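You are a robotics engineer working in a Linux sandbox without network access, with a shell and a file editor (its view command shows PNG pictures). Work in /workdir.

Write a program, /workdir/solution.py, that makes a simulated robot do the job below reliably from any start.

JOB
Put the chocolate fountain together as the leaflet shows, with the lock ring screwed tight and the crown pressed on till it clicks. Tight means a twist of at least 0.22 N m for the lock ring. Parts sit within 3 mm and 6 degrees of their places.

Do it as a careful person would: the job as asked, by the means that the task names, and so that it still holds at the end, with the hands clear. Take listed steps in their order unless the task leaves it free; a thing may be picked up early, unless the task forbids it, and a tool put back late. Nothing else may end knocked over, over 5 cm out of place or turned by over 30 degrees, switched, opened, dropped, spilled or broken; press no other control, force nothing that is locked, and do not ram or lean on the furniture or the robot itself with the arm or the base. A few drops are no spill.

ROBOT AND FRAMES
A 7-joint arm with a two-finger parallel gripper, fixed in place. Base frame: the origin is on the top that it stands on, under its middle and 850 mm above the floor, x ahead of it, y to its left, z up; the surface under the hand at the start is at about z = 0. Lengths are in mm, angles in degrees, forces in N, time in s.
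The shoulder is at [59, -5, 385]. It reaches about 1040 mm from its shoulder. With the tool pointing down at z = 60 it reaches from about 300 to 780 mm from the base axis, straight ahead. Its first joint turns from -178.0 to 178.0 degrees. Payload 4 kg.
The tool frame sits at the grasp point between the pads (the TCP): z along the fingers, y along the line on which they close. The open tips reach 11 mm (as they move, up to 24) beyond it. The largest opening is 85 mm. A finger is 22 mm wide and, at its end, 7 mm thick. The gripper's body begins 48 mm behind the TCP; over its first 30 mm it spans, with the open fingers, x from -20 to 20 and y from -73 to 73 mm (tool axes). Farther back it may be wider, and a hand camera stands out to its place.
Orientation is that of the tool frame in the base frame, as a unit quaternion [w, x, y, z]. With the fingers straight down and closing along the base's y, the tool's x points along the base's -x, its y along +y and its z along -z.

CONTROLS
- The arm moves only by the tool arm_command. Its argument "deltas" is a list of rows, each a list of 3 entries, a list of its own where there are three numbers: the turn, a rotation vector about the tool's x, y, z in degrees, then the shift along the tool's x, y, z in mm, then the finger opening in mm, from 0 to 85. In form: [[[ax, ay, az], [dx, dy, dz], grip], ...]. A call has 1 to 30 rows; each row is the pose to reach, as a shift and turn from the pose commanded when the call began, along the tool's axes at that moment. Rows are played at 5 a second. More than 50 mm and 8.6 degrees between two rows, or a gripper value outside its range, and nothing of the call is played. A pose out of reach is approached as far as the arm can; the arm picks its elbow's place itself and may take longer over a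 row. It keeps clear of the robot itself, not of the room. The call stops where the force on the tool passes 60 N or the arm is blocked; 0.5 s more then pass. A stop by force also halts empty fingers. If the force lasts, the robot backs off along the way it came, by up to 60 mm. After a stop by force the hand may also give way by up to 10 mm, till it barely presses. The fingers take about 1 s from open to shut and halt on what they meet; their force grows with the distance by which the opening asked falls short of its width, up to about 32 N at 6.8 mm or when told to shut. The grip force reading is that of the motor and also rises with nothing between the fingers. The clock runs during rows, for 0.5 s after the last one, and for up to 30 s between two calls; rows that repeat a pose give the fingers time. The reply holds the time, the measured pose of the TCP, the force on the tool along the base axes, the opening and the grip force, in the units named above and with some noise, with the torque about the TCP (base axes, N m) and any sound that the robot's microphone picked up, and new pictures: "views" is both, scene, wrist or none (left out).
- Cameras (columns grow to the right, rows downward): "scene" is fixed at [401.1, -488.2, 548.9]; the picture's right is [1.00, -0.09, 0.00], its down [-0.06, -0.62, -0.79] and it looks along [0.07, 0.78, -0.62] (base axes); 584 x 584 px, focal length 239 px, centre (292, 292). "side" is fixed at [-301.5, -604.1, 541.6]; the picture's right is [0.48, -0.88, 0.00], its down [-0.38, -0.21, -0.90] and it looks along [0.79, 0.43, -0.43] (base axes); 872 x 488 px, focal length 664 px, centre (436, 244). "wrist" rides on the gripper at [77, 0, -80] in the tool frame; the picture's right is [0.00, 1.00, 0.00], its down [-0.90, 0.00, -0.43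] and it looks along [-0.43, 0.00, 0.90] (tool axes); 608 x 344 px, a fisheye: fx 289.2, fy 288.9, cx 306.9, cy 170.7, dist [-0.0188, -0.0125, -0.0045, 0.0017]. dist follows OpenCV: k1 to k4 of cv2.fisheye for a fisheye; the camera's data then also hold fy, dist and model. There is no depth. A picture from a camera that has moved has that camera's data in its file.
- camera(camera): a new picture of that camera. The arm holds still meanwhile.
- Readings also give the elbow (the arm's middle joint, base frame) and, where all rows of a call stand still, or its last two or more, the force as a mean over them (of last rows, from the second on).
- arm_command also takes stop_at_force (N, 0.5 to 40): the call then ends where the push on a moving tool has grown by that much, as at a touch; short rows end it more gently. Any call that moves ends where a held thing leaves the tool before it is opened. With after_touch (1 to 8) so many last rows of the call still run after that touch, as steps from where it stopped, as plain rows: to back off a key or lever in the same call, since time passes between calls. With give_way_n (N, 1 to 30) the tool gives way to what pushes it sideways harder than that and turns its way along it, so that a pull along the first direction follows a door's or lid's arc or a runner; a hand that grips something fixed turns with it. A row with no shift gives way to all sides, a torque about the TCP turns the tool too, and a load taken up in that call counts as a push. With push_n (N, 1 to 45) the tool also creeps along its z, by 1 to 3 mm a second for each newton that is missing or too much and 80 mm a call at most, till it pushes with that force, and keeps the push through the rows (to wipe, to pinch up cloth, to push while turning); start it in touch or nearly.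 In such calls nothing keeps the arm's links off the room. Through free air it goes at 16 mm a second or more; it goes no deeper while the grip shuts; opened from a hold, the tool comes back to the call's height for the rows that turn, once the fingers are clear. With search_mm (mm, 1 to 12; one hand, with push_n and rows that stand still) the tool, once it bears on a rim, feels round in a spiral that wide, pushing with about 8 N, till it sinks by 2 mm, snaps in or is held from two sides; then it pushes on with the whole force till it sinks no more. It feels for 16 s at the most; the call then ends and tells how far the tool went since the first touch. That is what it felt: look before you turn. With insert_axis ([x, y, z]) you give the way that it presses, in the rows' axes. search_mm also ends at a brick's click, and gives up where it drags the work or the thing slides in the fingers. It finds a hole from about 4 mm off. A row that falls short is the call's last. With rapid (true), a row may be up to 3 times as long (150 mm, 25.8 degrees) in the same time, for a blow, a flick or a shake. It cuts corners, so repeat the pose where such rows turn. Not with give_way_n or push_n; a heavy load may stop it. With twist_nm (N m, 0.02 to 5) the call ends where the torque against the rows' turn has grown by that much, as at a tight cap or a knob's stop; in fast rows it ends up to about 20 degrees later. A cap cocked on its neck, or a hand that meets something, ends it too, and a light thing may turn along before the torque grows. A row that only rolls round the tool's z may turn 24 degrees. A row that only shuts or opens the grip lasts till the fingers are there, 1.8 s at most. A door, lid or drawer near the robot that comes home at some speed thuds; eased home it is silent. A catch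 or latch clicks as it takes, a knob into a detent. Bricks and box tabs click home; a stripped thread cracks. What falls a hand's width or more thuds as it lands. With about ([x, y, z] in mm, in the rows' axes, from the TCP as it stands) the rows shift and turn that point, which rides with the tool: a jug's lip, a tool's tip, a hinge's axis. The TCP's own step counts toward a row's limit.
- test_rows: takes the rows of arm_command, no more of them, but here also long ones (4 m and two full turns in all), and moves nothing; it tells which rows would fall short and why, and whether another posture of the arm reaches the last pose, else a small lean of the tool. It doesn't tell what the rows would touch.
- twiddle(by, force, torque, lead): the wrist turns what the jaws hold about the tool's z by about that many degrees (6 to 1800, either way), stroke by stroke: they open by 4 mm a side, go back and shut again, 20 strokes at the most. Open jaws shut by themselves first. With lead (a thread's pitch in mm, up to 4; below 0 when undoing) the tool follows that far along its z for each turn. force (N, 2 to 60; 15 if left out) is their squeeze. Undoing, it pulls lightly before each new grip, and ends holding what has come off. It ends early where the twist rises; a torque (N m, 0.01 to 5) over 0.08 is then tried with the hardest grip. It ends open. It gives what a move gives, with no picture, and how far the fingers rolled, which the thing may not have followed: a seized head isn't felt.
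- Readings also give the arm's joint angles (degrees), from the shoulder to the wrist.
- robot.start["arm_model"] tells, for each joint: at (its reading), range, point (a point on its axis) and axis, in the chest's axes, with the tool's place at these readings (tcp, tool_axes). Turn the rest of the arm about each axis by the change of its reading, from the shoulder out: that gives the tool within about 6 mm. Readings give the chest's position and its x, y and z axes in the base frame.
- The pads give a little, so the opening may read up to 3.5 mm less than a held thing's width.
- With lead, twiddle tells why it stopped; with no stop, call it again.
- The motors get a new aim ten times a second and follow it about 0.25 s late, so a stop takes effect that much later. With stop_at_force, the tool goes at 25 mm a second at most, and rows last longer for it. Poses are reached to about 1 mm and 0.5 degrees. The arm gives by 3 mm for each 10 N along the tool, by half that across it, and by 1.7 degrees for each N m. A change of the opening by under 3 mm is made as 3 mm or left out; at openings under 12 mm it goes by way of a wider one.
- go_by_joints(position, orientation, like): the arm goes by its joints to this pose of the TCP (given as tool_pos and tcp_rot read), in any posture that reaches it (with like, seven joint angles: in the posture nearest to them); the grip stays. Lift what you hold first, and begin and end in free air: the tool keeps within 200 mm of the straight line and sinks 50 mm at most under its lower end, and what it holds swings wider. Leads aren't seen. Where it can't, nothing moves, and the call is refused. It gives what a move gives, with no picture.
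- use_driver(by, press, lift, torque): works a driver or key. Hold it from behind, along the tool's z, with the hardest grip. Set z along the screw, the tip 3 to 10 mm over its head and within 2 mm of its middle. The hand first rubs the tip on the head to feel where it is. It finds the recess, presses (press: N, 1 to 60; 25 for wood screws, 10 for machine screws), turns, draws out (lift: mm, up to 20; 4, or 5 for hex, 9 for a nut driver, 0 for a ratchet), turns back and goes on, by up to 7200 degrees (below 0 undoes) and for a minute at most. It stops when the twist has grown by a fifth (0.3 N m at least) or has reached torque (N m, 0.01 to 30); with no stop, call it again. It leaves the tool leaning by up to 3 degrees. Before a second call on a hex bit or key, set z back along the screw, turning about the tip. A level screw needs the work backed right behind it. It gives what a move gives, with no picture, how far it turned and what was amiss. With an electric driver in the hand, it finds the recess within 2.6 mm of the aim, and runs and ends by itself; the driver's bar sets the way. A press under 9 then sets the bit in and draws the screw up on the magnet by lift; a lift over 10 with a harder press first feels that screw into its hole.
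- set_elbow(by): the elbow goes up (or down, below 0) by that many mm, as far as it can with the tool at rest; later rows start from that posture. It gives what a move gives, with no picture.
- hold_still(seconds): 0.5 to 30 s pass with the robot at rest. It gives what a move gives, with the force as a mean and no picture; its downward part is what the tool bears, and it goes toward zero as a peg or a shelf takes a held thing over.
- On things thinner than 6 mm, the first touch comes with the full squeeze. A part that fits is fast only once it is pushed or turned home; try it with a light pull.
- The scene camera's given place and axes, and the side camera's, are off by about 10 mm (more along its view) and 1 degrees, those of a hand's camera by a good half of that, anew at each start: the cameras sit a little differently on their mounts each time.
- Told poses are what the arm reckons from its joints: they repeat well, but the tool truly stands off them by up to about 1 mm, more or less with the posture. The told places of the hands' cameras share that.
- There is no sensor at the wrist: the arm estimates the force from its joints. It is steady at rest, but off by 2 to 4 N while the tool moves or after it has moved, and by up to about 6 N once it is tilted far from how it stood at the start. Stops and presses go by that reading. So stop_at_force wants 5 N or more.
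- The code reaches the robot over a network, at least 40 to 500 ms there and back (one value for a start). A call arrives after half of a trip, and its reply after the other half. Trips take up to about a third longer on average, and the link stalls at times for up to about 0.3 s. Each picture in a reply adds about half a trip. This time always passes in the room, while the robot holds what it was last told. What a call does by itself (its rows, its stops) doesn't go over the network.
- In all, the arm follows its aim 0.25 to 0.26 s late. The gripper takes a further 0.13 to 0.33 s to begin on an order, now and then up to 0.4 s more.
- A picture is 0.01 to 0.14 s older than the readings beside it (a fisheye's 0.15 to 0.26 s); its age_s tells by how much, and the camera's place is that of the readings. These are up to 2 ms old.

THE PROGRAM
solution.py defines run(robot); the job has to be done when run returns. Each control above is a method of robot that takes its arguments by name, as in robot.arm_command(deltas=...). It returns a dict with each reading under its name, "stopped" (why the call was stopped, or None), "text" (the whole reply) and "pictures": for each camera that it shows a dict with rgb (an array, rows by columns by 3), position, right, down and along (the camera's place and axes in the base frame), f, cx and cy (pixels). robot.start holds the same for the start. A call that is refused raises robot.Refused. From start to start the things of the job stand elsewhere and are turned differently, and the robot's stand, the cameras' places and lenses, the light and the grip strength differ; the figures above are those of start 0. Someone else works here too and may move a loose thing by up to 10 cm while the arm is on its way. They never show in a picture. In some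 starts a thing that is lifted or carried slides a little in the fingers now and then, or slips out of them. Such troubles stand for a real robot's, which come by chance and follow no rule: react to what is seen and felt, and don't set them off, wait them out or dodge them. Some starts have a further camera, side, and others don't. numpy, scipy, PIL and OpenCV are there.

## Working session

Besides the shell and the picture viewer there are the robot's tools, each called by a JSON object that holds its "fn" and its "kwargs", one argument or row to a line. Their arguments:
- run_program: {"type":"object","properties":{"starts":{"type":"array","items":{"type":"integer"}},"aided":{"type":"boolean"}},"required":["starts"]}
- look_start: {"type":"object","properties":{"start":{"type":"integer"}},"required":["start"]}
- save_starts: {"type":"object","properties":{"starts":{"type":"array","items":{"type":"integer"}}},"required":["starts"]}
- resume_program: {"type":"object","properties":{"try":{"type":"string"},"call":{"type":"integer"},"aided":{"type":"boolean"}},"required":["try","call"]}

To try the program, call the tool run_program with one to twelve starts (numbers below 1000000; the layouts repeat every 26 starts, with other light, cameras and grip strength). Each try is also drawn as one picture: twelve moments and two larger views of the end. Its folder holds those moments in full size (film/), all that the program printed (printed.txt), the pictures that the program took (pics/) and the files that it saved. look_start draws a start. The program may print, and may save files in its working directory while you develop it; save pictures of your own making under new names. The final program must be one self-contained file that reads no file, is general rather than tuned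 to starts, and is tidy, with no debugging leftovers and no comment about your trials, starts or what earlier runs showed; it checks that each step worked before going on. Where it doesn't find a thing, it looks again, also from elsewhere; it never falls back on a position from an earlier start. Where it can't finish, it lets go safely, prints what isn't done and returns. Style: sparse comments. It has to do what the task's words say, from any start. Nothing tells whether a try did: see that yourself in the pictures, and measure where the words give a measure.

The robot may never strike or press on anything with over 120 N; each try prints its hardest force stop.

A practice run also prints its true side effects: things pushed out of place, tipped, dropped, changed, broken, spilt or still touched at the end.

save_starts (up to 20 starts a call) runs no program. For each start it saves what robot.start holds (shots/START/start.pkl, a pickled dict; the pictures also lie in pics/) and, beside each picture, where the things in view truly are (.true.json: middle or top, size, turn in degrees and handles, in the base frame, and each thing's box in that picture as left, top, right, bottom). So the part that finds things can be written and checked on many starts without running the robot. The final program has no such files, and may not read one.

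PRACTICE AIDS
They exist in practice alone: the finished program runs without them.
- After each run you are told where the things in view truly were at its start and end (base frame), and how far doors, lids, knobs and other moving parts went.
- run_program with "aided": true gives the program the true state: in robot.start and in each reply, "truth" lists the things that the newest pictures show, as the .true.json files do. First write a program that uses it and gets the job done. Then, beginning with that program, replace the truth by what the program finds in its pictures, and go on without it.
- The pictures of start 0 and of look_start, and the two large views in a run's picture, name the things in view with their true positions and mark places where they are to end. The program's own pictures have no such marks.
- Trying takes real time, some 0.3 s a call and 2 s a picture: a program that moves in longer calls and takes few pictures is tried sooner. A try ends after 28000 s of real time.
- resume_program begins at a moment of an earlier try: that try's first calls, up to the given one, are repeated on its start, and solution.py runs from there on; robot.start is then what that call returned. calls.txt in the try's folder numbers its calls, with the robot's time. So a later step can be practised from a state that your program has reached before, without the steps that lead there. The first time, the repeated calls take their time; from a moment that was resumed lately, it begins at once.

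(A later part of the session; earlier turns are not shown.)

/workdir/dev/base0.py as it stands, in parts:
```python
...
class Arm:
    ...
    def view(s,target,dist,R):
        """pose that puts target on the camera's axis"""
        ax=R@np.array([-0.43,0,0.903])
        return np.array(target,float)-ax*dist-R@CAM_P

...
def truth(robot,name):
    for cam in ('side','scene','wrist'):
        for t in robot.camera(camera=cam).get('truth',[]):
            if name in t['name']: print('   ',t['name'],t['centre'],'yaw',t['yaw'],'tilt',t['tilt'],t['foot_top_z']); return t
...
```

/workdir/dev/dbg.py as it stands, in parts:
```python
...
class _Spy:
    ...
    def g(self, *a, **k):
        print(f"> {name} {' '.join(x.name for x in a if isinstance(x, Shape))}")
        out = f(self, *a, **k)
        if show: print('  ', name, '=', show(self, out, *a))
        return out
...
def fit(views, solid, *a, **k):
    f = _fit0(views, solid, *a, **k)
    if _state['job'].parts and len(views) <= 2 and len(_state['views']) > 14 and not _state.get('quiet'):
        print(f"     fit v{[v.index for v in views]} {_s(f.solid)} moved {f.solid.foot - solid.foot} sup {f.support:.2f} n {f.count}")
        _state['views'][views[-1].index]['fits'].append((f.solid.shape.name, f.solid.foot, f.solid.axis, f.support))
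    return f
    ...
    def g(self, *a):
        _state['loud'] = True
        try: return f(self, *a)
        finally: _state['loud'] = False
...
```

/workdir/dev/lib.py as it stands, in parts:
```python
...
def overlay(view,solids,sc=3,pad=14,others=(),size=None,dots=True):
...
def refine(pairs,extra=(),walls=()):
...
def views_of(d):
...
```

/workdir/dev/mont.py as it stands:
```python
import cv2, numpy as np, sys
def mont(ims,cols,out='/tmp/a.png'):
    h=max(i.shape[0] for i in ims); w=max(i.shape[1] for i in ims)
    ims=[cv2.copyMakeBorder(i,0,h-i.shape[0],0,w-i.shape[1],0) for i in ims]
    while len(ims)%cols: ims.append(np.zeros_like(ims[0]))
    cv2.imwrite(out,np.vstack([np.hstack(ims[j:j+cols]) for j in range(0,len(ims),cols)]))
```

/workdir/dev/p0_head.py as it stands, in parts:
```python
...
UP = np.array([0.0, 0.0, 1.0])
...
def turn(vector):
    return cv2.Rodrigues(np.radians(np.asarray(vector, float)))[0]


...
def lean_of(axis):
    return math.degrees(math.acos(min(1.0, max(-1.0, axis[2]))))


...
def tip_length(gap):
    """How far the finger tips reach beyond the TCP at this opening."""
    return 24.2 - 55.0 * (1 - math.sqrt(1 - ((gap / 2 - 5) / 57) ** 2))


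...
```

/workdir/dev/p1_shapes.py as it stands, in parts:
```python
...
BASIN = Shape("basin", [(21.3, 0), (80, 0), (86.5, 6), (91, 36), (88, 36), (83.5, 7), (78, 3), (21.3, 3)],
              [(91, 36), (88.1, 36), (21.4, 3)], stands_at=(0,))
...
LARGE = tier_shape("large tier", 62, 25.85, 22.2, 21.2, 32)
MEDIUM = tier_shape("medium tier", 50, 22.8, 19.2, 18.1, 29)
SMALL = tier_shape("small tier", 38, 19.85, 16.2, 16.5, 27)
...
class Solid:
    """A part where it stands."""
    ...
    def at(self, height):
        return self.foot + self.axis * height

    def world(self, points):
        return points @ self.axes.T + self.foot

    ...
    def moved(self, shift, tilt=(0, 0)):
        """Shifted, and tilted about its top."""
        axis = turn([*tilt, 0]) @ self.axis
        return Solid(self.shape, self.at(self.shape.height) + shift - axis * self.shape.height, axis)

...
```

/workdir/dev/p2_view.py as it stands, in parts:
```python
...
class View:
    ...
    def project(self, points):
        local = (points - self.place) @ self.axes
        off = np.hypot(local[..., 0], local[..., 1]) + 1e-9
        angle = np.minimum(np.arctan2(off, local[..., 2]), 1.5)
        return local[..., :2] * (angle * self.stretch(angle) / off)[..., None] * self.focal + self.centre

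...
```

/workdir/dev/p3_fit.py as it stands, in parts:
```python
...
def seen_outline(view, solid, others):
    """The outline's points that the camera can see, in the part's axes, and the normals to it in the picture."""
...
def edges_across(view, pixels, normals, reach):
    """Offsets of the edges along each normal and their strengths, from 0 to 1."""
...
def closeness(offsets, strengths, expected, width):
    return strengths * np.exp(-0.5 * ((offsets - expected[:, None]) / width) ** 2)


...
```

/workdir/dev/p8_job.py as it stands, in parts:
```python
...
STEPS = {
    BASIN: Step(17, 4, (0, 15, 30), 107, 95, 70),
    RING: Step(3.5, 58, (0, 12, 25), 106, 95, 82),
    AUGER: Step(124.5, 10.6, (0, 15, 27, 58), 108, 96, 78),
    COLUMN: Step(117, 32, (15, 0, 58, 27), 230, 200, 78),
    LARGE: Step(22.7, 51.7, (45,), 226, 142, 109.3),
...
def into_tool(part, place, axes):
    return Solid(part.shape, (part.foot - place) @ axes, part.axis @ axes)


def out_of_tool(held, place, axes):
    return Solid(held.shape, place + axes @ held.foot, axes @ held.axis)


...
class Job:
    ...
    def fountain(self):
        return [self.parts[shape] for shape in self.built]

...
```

View /tmp/a.png

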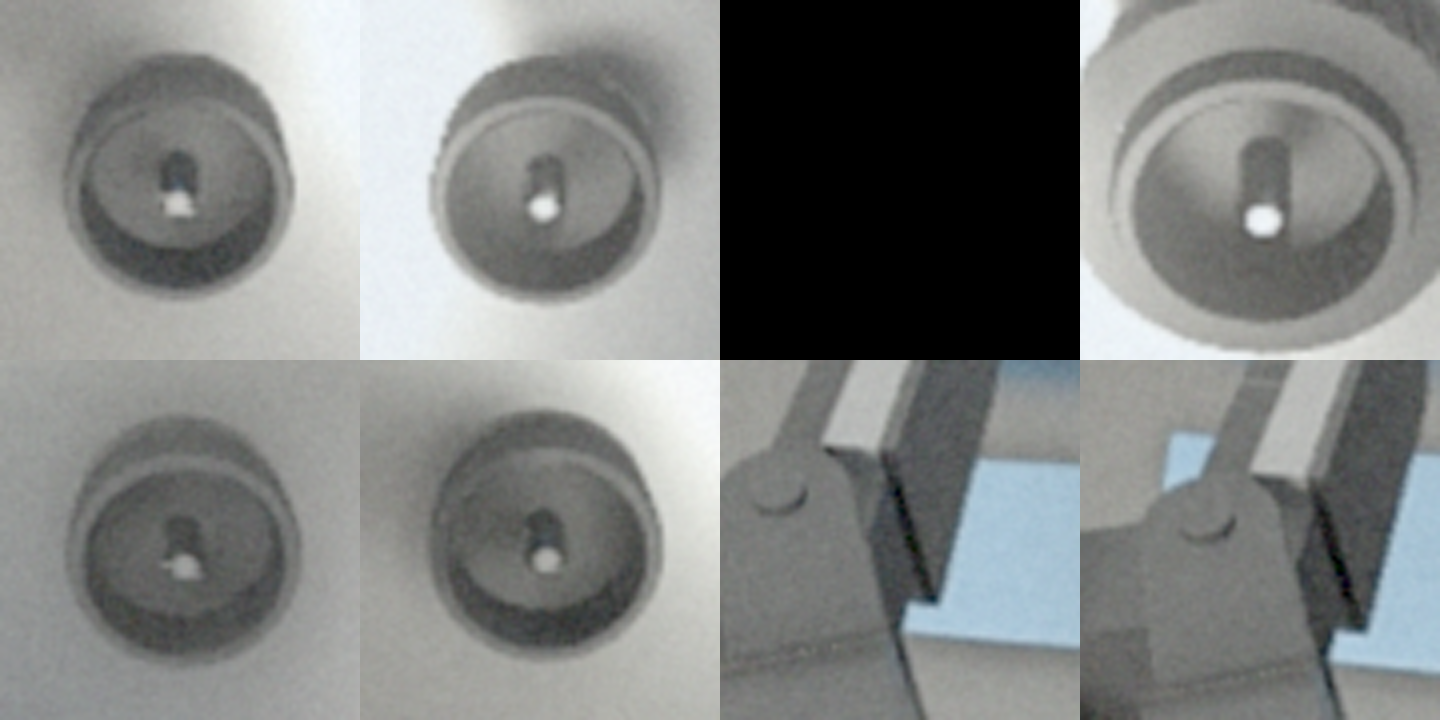

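```bash
cd /workdir; cat > /tmp/held.py <<'E'
exec(open('/workdir/dev/lib.py').read())
import itertools
class A: pass
def cases(dirs):
    out=[]
    for d in dirs:
        seen=set()
        for v in views_of(d):
            if v.before is not None and v.before.shape not in seen and v.before.shape in v.truth:
                seen.add(v.before.shape); out.append((d,v))
    return out
def run_case(v,slide,swing,method):
    j=Job.__new__(Job); j.arm=A(); j.arm.gap=v.gap; j.parts={s.shape:s for s in v.stack}; j.built=list(j.parts)
    h=into_tool(v.before.moved(UP*slide),*v.tool)
    pinch=UP*(tip_length(v.gap)-11); sp=turn([0,swing,0])
    j.held=Solid(h.shape,pinch+sp@(h.foot-pinch),sp@h.axis)
    try: return method(j,v)
    except Trouble: return None
def report(C,method,conds=((0,0),(6,0),(12,0),(0,4),(0,-8))):
    for sh in STEPS:
        print(sh.name)
        for slide,swing in conds:
            row=[]
            for d,v in C:
                if v.before.shape is not sh: continue
                t=v.truth[sh]; p=run_case(v,slide,swing,method)
                if p is None: row.append('   none   '); continue
                e=p.at(sh.height/2)-t['centre']
                row.append(f"{np.hypot(*e[:2]):.1f},{e[2]:+.0f},{lean_of(p.axis):.0f}/{t['tilt']}".ljust(12))
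            print('  ',(slide,swing),*row)
if __name__=='__main__':
    C=cases(sorted(glob.glob('runs/022_start*')))
    t=time.time(); report(C,Job.measure_held); print(time.time()-t)
E
python3 /tmp/held.py
```

```text
basin
   (0, 0) 1.1,-0,1/0   0.1,+1,0/0   0.3,+0,0/0   1.4,+2,1/0  
   (6, 0) 1.0,-0,1/0   0.3,+1,0/0   0.4,+1,0/0   0.7,+1,0/0  
   (12, 0) 1.1,-0,1/0   0.1,+1,0/0   0.5,+1,0/0   0.8,+1,0/0  
   (0, 4) 1.1,-0,0/0   0.1,+0,0/0   0.3,+0,0/0   1.2,+2,1/0  
   (0, -8) 1.2,-0,1/0   0.1,+0,0/0   0.3,+0,0/0   0.5,+0,1/0  
lock ring
   (0, 0) 1.1,-0,1/0   0.5,+1,0/1   0.4,+1,0/1   0.5,+1,1/0  
   (6, 0) 1.0,-0,0/0   0.5,+1,0/1   0.2,+1,1/1   0.6,+1,1/0  
   (12, 0) 0.8,+0,0/0   0.5,+1,1/1   0.2,+1,1/1   0.7,+1,1/0  
   (0, 4) 0.9,-0,0/0   0.6,+2,2/1   0.2,+1,1/1   0.6,+1,0/0  
   (0, -8) 1.4,-1,1/0   0.6,+0,4/1   0.9,-0,1/1   0.4,-0,4/0  
auger
   (0, 0) 0.9,-4,0/0   1.9,+7,0/0   0.9,+7,0/0   1.3,-4,1/0  
   (6, 0) 0.7,-2,0/0   1.6,+5,0/0   2.9,-11,1/0  0.9,-3,0/0  
   (12, 0) 0.9,-4,0/0   1.9,+7,0/0   0.9,+7,0/0   1.3,-4,1/0  
   (0, 4) 1.8,+0,2/0   4.7,+3,5/0   0.6,+3,0/0   1.4,-4,1/0  
   (0, -8) 0.9,-5,1/0   5.1,-5,5/0   2.3,-9,5/0   0.6,-13,1/0 
column
   (0, 0) 0.5,-2,1/0   1.3,+1,0/1   1.2,-2,0/1   1.0,-1,1/1  
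   (6, 0) 0.4,-2,1/0   1.3,+1,0/1   1.4,-2,0/1   0.7,-0,1/1  
   (12, 0) 0.5,-2,1/0   1.3,+1,0/1   1.2,-2,0/1   1.0,-1,1/1  
   (0, 4) 1.0,+1,1/0   2.3,+1,1/1   1.8,-5,0/1   1.2,-4,1/1  
   (0, -8) 0.5,-4,1/0   1.2,-2,2/1   1.0,+0,1/1   0.9,+2,2/1  
large tier
   (0, 0) 0.9,+1,0/0   0.3,+1,1/1   0.9,+1,0/0   0.2,+1,0/0  
   (6, 0) 0.9,+1,0/0   0.3,+1,1/1   0.8,+1,0/0   0.2,+1,0/0  
   (12, 0) 0.9,+1,0/0   0.2,+1,1/1   0.8,+1,0/0   0.2,+1,0/0  
   (0, 4) 0.9,+1,0/0   0.3,+0,0/1   0.9,+1,0/0   0.3,+1,0/0  
   (0, -8) 0.9,+1,0/0   0.2,+1,1/1   0.8,+1,1/0   0.2,+1,1/0  
medium tier
   (0, 0) 0.7,+0,0/0   0.4,+1,0/0   0.4,+0,0/1   0.5,+1,1/0  
   (6, 0) 0.7,+0,0/0   0.4,+1,0/0   0.4,+1,0/1   0.6,+1,1/0  
   (12, 0) 0.7,+1,1/0   0.4,+1,0/0   0.4,+1,0/1   0.6,+1,1/0  
   (0, 4) 0.7,+0,1/0   0.4,+1,0/0   0.4,+0,0/1   0.5,+1,1/0  
   (0, -8) 0.7,-0,0/0   0.4,+1,0/0   0.4,+0,0/1   0.5,+1,1/0  
small tier
   (0, 0) 1.4,-0,2/1   0.9,+2,1/0   0.5,+1,2/1   0.5,+0,3/0  
   (6, 0) 1.5,-0,2/1   1.0,+3,1/0   0.4,+2,2/1   0.5,+1,2/0  
   (12, 0) 1.4,-0,2/1   1.0,+2,1/0   0.5,+1,2/1   0.5,+0,3/0  
   (0, 4) 1.5,-0,3/1   0.7,+0,3/0   0.8,+0,3/1   0.5,+1,3/0  
   (0, -8) 1.5,-0,3/1   0.9,+2,1/0   0.5,+2,1/1   0.5,+1,2/0  
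crown
   (0, 0) 0.2,+0,1/1   0.4,+0,0/0   0.6,+1,0/1   0.7,+2,0/0  
   (6, 0) 0.4,+0,1/1   0.5,+1,1/0   0.4,+1,1/1   0.8,+2,0/0  
   (12, 0) 0.7,+1,1/1   0.4,+0,0/0   0.6,+1,0/1   0.7,+2,0/0  
   (0, 4) 0.8,+1,2/1   0.7,+1,2/0   0.4,+2,2/1   1.5,+3,2/0  
   (0, -8) 0.2,-0,1/1   1.0,-1,2/0   1.5,-1,2/1   0.6,+2,0/0  
116.93908214569092
```

```bash
cd /workdir; cat > /tmp/t.py <<'E'
exec(open('/tmp/held.py').read().split("if __name__")[0])
C=cases(sorted(glob.glob('runs/022_start*')))
ims=[]
for d,v in C:
    if v.before.shape is SMALL:
        p=run_case(v,0,0,Job.measure_held)
        ims.append(overlay(v,[p],size=500,pad=10,others=v.stack))
pairs=[]
for d in sorted(glob.glob('runs/022_start*')):
    for v in views_of(d):
        for n,f,a,s in v.x['fits'][-1:]:
            if n=='small tier' and f[2]<20: pairs.append((v,Solid(SMALL,f*[1,1,0]+UP*v.truth[SMALL]['foot_top_z'][0],a))); print(f,a[:2]*57.3,s,v.truth[SMALL]['centre'],v.truth[SMALL]['tilt'])
for v,s in pairs[1:4:2]: ims.append(overlay(v,[s],size=500,pad=10))
mont(ims,3)
refine(pairs)
E
python3 /tmp/t.py
```

```text
[711.15  51.61   0.65] [-0.15 -0.15] 0.6621481321907269 [712.0, 51.0, 14.0] 0
[711.32  51.23   0.43] [0.14 0.15] 0.6901656694723055 [712.0, 51.0, 14.0] 0
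[309.17  83.51   1.57] [-0.63  0.2 ] 0.5475865804557568 [309.0, 84.0, 16.0] 0
[308.92  83.83   2.52] [-0.11  0.26] 0.5887737633311729 [309.0, 84.0, 16.0] 0
[ 327.29 -148.3     0.42] [ 0.01 -0.13] 0.6714323832622228 [327.0, -148.0, 14.0] 0
[ 327.46 -148.01    0.29] [-0.27 -0.37] 0.7350982220294857 [327.0, -148.0, 14.0] 0
[778.24 -19.25   0.97] [0.01 0.4 ] 0.6711438318153751 [778.0, -19.0, 14.0] 0
[778.27 -19.38   1.38] [0.2  0.23] 0.7437631421489216 [778.0, -19.0, 14.0] 0
   small tier rim [38.   0.4] -> dr -0.28 dz 2.81  support 0.57 n 909
   small tier rim [19.85 27.  ] -> dr 0.14 dz -0.14  support 0.80 n 631
   small tier rim [16.2 27. ] -> dr -0.12 dz 1.44  support 0.79 n 520
   small tier rim [16.4 13.2] -> dr 0.10 dz -0.35  support 0.77 n 517
   small tier rim [19.85 16.5 ] -> dr 0.53 dz 0.35  support 0.73 n 82
   small tier wall [19.85 16.5  19.85 27.  ] -> dr 0.00 dz 0.00  support 0.00 n 8
```

View /tmp/a.png

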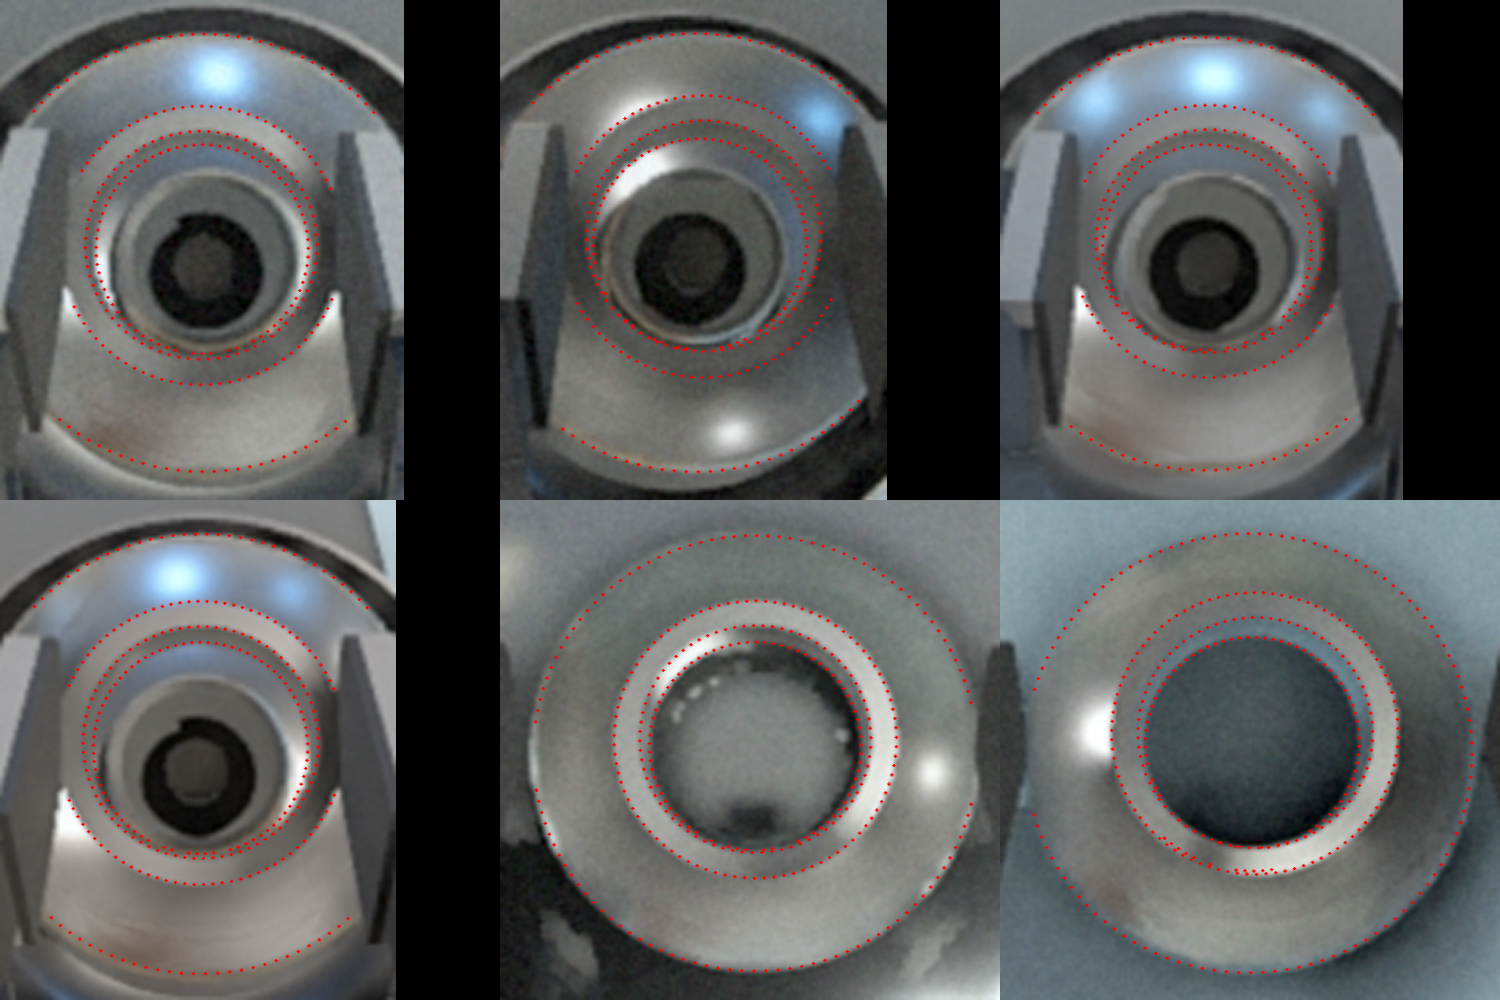

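```bash
cd /workdir; cat > /tmp/t.py <<'E'
exec(open('/tmp/held.py').read().split("if __name__")[0])
C=cases(sorted(glob.glob('runs/022_start*')))
def m(self, view):
    shape, (place, axes) = self.held.shape, view.tool
    pinch = UP * (tip_length(self.arm.gap) - 11)
    span = 6 if shape is BASIN else 1.2 if shape.height>100 else 2
    kept = fit([view], out_of_tool(self.held, place, axes), span, 0.7, 0.4, self.fountain())
    options=[]
    for swing in (0, 2.5, -2.5, 5, -5, 8, -8, 12, -12, 17, -17):
        spin = turn([0, swing, 0])
        guess = out_of_tool(Solid(shape, pinch + spin @ (self.held.foot - pinch), spin @ self.held.axis), place, axes)
        for slide in (0, 4, 8, 12, 16, -4, -8):
            found = fit([view], guess.moved(-UP * slide), span, 1.5, 1.0, self.fountain())
            options.append((found.support - 0.002 * abs(slide) - 0.003 * abs(swing), found, swing, slide))
    best=max(options,key=lambda o:o[0])
    LOG.append((shape.name,round(kept.support,2),round(best[0],2),best[2:]))
    return best[1].solid if best[0]>kept.support+0.06 else kept.solid
LOG=[]
t=time.time(); report(C,m,((0,0),(4,0),(11,0),(0,4),(0,-9))); print(time.time()-t)
for k in range(0,len(LOG),4): print(LOG[k][0],*[f"{a}/{b}{c}" for n,a,b,c in LOG[k:k+4]])
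E
python3 /tmp/t.py
```

```text
basin
   (0, 0) 1.1,-0,0/0   0.2,+1,0/0   0.3,+0,0/0   0.7,+1,0/0  
   (4, 0) 1.0,-0,1/0   0.1,+1,0/0   0.5,+1,0/0   0.8,+1,0/0  
   (11, 0) 1.0,-0,1/0   0.1,+1,0/0   0.5,+1,0/0   0.9,+1,0/0  
   (0, 4) 1.1,-0,0/0   0.2,+1,0/0   0.3,+0,0/0   0.8,+1,0/0  
   (0, -9) 1.1,-0,1/0   0.1,+1,0/0   0.3,+0,0/0   0.7,+1,0/0  
lock ring
   (0, 0) 1.0,-0,0/0   0.5,+1,0/1   0.6,+0,0/1   0.6,+1,0/0  
   (4, 0) 0.8,+0,0/0   0.5,+1,0/1   0.2,+1,1/1   0.7,+1,0/0  
   (11, 0) 0.9,-0,0/0   0.5,+1,0/1   0.2,+1,1/1   0.6,+1,1/0  
   (0, 4) 0.9,-0,0/0   0.5,+1,1/1   0.2,+1,1/1   0.5,+1,1/0  
   (0, -9) 1.2,-1,1/0   0.5,+1,1/1   0.6,+0,0/1   0.4,-0,3/0  
auger
   (0, 0) 0.8,-0,0/0   0.9,+2,0/0   0.4,-1,0/0   0.6,-1,0/0  
   (4, 0) 0.7,-4,0/0   0.9,+3,0/0   0.3,+3,0/0   1.1,-4,1/0  
   (11, 0) 0.6,-1,0/0   0.7,+2,0/0   0.5,+5,0/0   0.7,-2,0/0  
   (0, 4) 0.7,-4,0/0   0.8,-1,0/0   0.4,-1,0/0   1.2,-4,1/0  
   (0, -9) 0.7,-1,0/0   0.8,-1,0/0   0.4,-1,0/0   1.1,-4,0/0  
column
   (0, 0) 0.5,-2,1/0   1.4,+1,0/1   1.2,-1,0/1   0.9,-1,0/1  
   (4, 0) 0.5,-2,1/0   1.2,-2,2/1   1.2,-2,0/1   1.0,-1,1/1  
   (11, 0) 0.4,-2,1/0   1.1,-1,2/1   1.3,-2,0/1   1.1,-2,1/1  
   (0, 4) 0.4,-2,1/0   1.2,-2,2/1   1.2,-2,0/1   0.8,-1,0/1  
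   (0, -9) 0.4,-2,1/0   1.2,-2,2/1   1.3,-1,0/1   1.1,-1,1/1  
large tier
   (0, 0) 0.9,+1,0/0   0.4,+0,0/1   0.9,+1,0/0   0.2,+1,0/0  
   (4, 0) 0.9,+2,0/0   0.2,+1,1/1   0.7,+2,0/0   0.2,+2,0/0  
   (11, 0) 0.9,+1,0/0   0.2,+1,1/1   0.8,+1,0/0   0.2,+1,0/0  
   (0, 4) 0.9,+1,0/0   0.3,+0,0/1   0.9,+1,0/0   0.3,+1,0/0  
   (0, -9) 0.9,+1,0/0   0.3,+1,1/1   0.9,+1,0/0   0.2,+1,0/0  
medium tier
   (0, 0) 0.7,+0,0/0   0.4,+1,0/0   0.4,+0,0/1   0.5,+1,0/0  
   (4, 0) 0.6,+1,0/0   0.4,+1,0/0   0.4,+1,0/1   0.7,+2,0/0  
   (11, 0) 0.7,+0,0/0   0.4,+1,0/0   0.4,+1,0/1   0.6,+1,1/0  
   (0, 4) 0.7,+0,1/0   0.4,+1,0/0   0.4,+0,0/1   0.5,+1,1/0  
   (0, -9) 0.7,+0,0/0   0.4,+1,0/0   0.4,+0,0/1   0.5,+1,1/0  
small tier
   (0, 0) 1.5,-0,3/1   0.9,+1,0/0   0.5,+2,2/1   0.9,+1,0/0  
   (4, 0) 1.5,-0,3/1   0.9,+3,1/0   0.5,+2,2/1   0.5,+1,3/0  
   (11, 0) 1.5,-0,3/1   1.0,+2,1/0   0.3,+3,1/1   0.5,+1,3/0  
   (0, 4) 1.5,+0,4/1   0.7,+0,4/0   0.9,+0,4/1   0.5,+1,3/0  
   (0, -9) 1.5,-0,3/1   0.7,+0,3/0   0.4,+2,1/1   0.5,+1,3/0  
crown
   (0, 0) 0.1,-0,0/1   0.4,+0,0/0   0.7,+1,0/1   0.6,+2,0/0  
   (4, 0) 0.5,+1,1/1   0.4,+0,0/0   0.4,+1,1/1   0.7,+2,0/0  
   (11, 0) 0.4,+0,1/1   0.5,+1,1/0   0.4,+1,1/1   0.9,+2,1/0  
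   (0, 4) 0.5,+0,1/1   0.5,+1,1/0   0.6,+2,3/1   0.9,+2,1/0  
   (0, -9) 0.2,-0,0/1   0.6,+0,0/0   0.9,+0,1/1   0.6,+2,0/0  
274.84000515937805
basin 0.72/0.72(0, 0) 0.87/0.87(0, 0) 0.69/0.69(0, 0) 0.72/0.72(0, 0)
basin 0.61/0.72(0, 0) 0.51/0.87(0, 4) 0.58/0.69(0, 0) 0.59/0.72(0, 0)
basin 0.18/0.7(0, 8) 0.16/0.85(0, 12) 0.21/0.67(0, 8) 0.19/0.69(2.5, 8)
basin 0.48/0.72(-2.5, 0) 0.55/0.87(-2.5, 0) 0.46/0.68(-2.5, 0) 0.49/0.71(-2.5, 0)
basin 0.23/0.69(8, 0) 0.32/0.85(8, 0) 0.24/0.66(8, 0) 0.26/0.69(8, 0)
lock ring 0.65/0.65(0, 0) 0.71/0.71(0, 0) 0.73/0.73(0, 0) 0.7/0.7(0, 0)
lock ring 0.54/0.65(0, 0) 0.58/0.71(0, 0) 0.61/0.73(0, 0) 0.55/0.7(0, 0)
lock ring 0.33/0.63(0, 8) 0.33/0.7(0, 8) 0.32/0.72(0, 8) 0.32/0.69(0, 8)
lock ring 0.41/0.63(-2.5, 0) 0.6/0.7(-2.5, 0) 0.55/0.72(-2.5, 0) 0.59/0.69(-5, 0)
lock ring 0.34/0.62(8, 0) 0.48/0.68(8, 0) 0.36/0.7(8, 0) 0.47/0.69(5, 0)
auger 0.76/0.77(0, 4) 0.72/0.79(0, -4) 0.81/0.84(0, -8) 0.79/0.81(0, 4)
auger 0.67/0.77(0, 8) 0.77/0.8(0, 0) 0.84/0.84(0, -4) 0.65/0.8(0, 8)
auger 0.64/0.76(0, 12) 0.62/0.77(0, 8) 0.59/0.79(0, 4) 0.58/0.77(0, 12)
auger 0.56/0.79(-2.5, 4) 0.52/0.76(-5, 0) 0.54/0.78(-5, 0) 0.46/0.8(-2.5, 4)
auger 0.29/0.74(8, 0) 0.38/0.75(8, 0) 0.45/0.77(8, 0) 0.35/0.77(8, 4)
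column 0.51/0.64(0, 4) 0.64/0.66(-2.5, 4) 0.69/0.69(0, 0) 0.59/0.58(0, 0)
column 0.48/0.63(0, 8) 0.55/0.66(-2.5, 8) 0.61/0.68(0, 4) 0.51/0.57(0, 4)
column 0.43/0.62(0, 16) 0.49/0.64(-2.5, 12) 0.47/0.67(0, 12) 0.43/0.55(0, 12)
column 0.45/0.63(-5, 4) 0.56/0.65(-5, 4) 0.39/0.67(-2.5, 0) 0.37/0.58(-2.5, 0)
column 0.3/0.62(8, 4) 0.31/0.65(5, 4) 0.49/0.66(8, 0) 0.39/0.56(8, 0)
large tier 0.71/0.72(0, 0) 0.54/0.56(0, 0) 0.61/0.61(0, 0) 0.68/0.69(0, 0)
large tier 0.68/0.71(0, 0) 0.44/0.56(0, 0) 0.55/0.61(0, 0) 0.66/0.69(0, 0)
large tier 0.39/0.7(0, 8) 0.32/0.54(0, 8) 0.34/0.6(0, 8) 0.36/0.67(0, 8)
large tier 0.55/0.71(-2.5, 0) 0.41/0.54(-2.5, 0) 0.47/0.6(-2.5, 0) 0.53/0.68(-2.5, 0)
large tier 0.49/0.69(8, 0) 0.39/0.53(8, 0) 0.42/0.59(8, 0) 0.48/0.66(8, 0)
medium tier 0.68/0.67(0, 0) 0.71/0.71(0, 0) 0.66/0.66(0, 0) 0.73/0.74(0, 0)
medium tier 0.61/0.67(0, 4) 0.63/0.7(0, 0) 0.54/0.66(0, 0) 0.69/0.74(0, 0)
medium tier 0.36/0.65(0, 8) 0.37/0.69(0, 8) 0.36/0.64(0, 8) 0.4/0.73(0, 4)
medium tier 0.53/0.66(-2.5, 0) 0.52/0.69(-5, 0) 0.43/0.65(-2.5, 0) 0.54/0.73(-2.5, 0)
medium tier 0.48/0.65(8, 0) 0.49/0.68(8, 0) 0.4/0.64(8, 0) 0.48/0.72(8, 0)
small tier 0.56/0.64(2.5, 0) 0.55/0.6(2.5, 0) 0.46/0.56(0, 0) 0.61/0.65(2.5, 0)
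small tier 0.48/0.63(2.5, 4) 0.55/0.6(0, 0) 0.48/0.55(0, 4) 0.48/0.64(2.5, 4)
small tier 0.39/0.62(2.5, 12) 0.37/0.59(0, 8) 0.33/0.53(0, 8) 0.44/0.62(2.5, 12)
small tier 0.59/0.64(0, 0) 0.57/0.6(0, 0) 0.51/0.55(0, 0) 0.61/0.65(0, 0)
small tier 0.48/0.61(12, 0) 0.4/0.57(12, 0) 0.36/0.53(8, 0) 0.48/0.62(12, 0)
crown 0.61/0.62(0, 0) 0.7/0.7(0, 0) 0.71/0.72(0, 0) 0.71/0.71(0, 0)
crown 0.45/0.61(0, 0) 0.36/0.69(0, 4) 0.56/0.72(0, 0) 0.38/0.7(0, 4)
crown 0.15/0.6(0, 8) 0.19/0.68(0, 8) 0.22/0.7(0, 8) 0.18/0.68(0, 8)
crown 0.52/0.61(-2.5, 0) 0.59/0.69(-2.5, 0) 0.65/0.71(-2.5, 0) 0.49/0.69(-2.5, 0)
crown 0.44/0.59(8, 0) 0.42/0.66(8, 0) 0.48/0.69(8, 0) 0.38/0.68(8, 0)
```

```bash
cd /workdir; cat > /tmp/t.py <<'E'
exec(open('/tmp/held.py').read().split("if __name__")[0])
import copy
ims=[]
for sh in (SMALL,MEDIUM,LARGE):
  pairs=[]
  for d in sorted(glob.glob('runs/022_start*')):
    for v in views_of(d):
        for n,f,a,s in v.x['fits'][-1:]:
            if n==sh.name and f[2]<20:
                z=v.truth[sh]['centre'][2]-sh.height/2
                p=fit([v],Solid(sh,f*[1,1,0]+UP*z),1,0.01).solid
                pairs.append((v,p))
  for k in (0,1):
    print(sh.name,'far' if k==0 else 'near')
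    for rim in sh.rims[:4]:
        one=copy.copy(sh); one.rims=[rim]; one.walls=()
        row=[]
        for v,s in pairs[k::2]:
            pts,nrm=seen_outline(v,Solid(one,s.foot),[s]); px=v.project(s.world(pts))
            if len(px)<10: continue
            c=v.project(s.at(rim[1])); nrm=nrm*np.sign(((px-c)*nrm).sum(1))[:,None]
            o,st=edges_across(v,px,nrm,5); g=np.arange(-4,4.1,.2)
            sc=[closeness(o,st**2,np.full(len(o),x),.4).max(1).mean() for x in g]
            row.append(f"{g[np.argmax(sc)]*np.linalg.norm(s.at(rim[1])-v.place)/v.focal[0]:+.2f}({max(sc):.2f})")
        print('   ',rim,*row)
C=cases(sorted(glob.glob('runs/022_start*')))
for d,v in C:
    if v.before.shape is SMALL:
        p=fit([v],v.before,2,0.3,0.01,v.stack).solid
        ims.append(overlay(v,[p],size=700,pad=10,others=v.stack))
mont(ims,2)
E
python3 /tmp/t.py
```

```text
small tier far
    (38, 0.4) +0.00(0.40) -1.27(0.17) +0.00(0.43) +0.14(0.36)
    (19.85, 27) +0.00(0.56) +0.00(0.44) +0.00(0.74) +0.12(0.64)
    (16.2, 27) -0.38(0.50) -0.12(0.44) -0.13(0.65) +0.00(0.66)
    (16.4, 13.2) +0.00(0.45) -0.13(0.78) -0.14(0.51) -0.13(0.41)
small tier near
    (38, 0.4) +0.11(0.38) +0.10(0.23) +0.11(0.47) +0.31(0.44)
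    (19.85, 27) +0.00(0.79) +0.09(0.57) +0.00(0.82) +0.17(0.79)
    (16.2, 27) +0.00(0.61) +0.00(0.51) +0.00(0.67) +0.08(0.70)
    (16.4, 13.2) -0.10(0.56) +0.00(0.73) -0.11(0.72) +0.09(0.61)
medium tier far
    (50, 0.4) +0.44(0.27) +0.71(0.23) -0.15(0.50) -0.14(0.49)
    (22.8, 29) +0.25(0.50) +0.37(0.54) +0.13(0.76) +0.36(0.70)
    (19.2, 29) -0.38(0.51) -0.12(0.60) -0.13(0.79) -0.12(0.79)
    (19.4, 15.2) +0.00(0.57) -0.13(0.48) +0.14(0.56) +0.39(0.46)
medium tier near
    (50, 0.4) -1.30(0.16) -1.26(0.19) -0.11(0.41) -0.21(0.38)
    (22.8, 29) +0.27(0.76) +0.26(0.64) +0.09(0.75) +0.25(0.72)
    (19.2, 29) -0.09(0.61) +0.00(0.75) +0.00(0.63) +0.00(0.63)
    (19.4, 15.2) -0.10(0.40) -0.19(0.34) +0.00(0.56) +0.00(0.55)
large tier far
    (62, 0.4) -0.15(0.64) +0.00(0.51) -0.15(0.62) +0.00(0.62)
    (25.85, 32) +0.13(0.71) +0.12(0.53) +0.13(0.72) +0.24(0.74)
    (22.2, 32) -0.13(0.60) -0.12(0.40) -0.13(0.66) +0.00(0.65)
    (22.4, 18.2) +0.13(0.48) +0.13(0.69) +0.28(0.49) +0.13(0.40)
large tier near
    (62, 0.4) -0.22(0.59) -0.11(0.54) -0.12(0.59) -0.11(0.60)
    (25.85, 32) +0.18(0.83) +0.17(0.54) +0.19(0.79) +0.25(0.87)
    (22.2, 32) +0.09(0.59) +0.17(0.54) +0.09(0.56) +0.08(0.56)
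    (22.4, 18.2) +0.00(0.79) +0.09(0.70) +0.00(0.55) +0.09(0.74)
```

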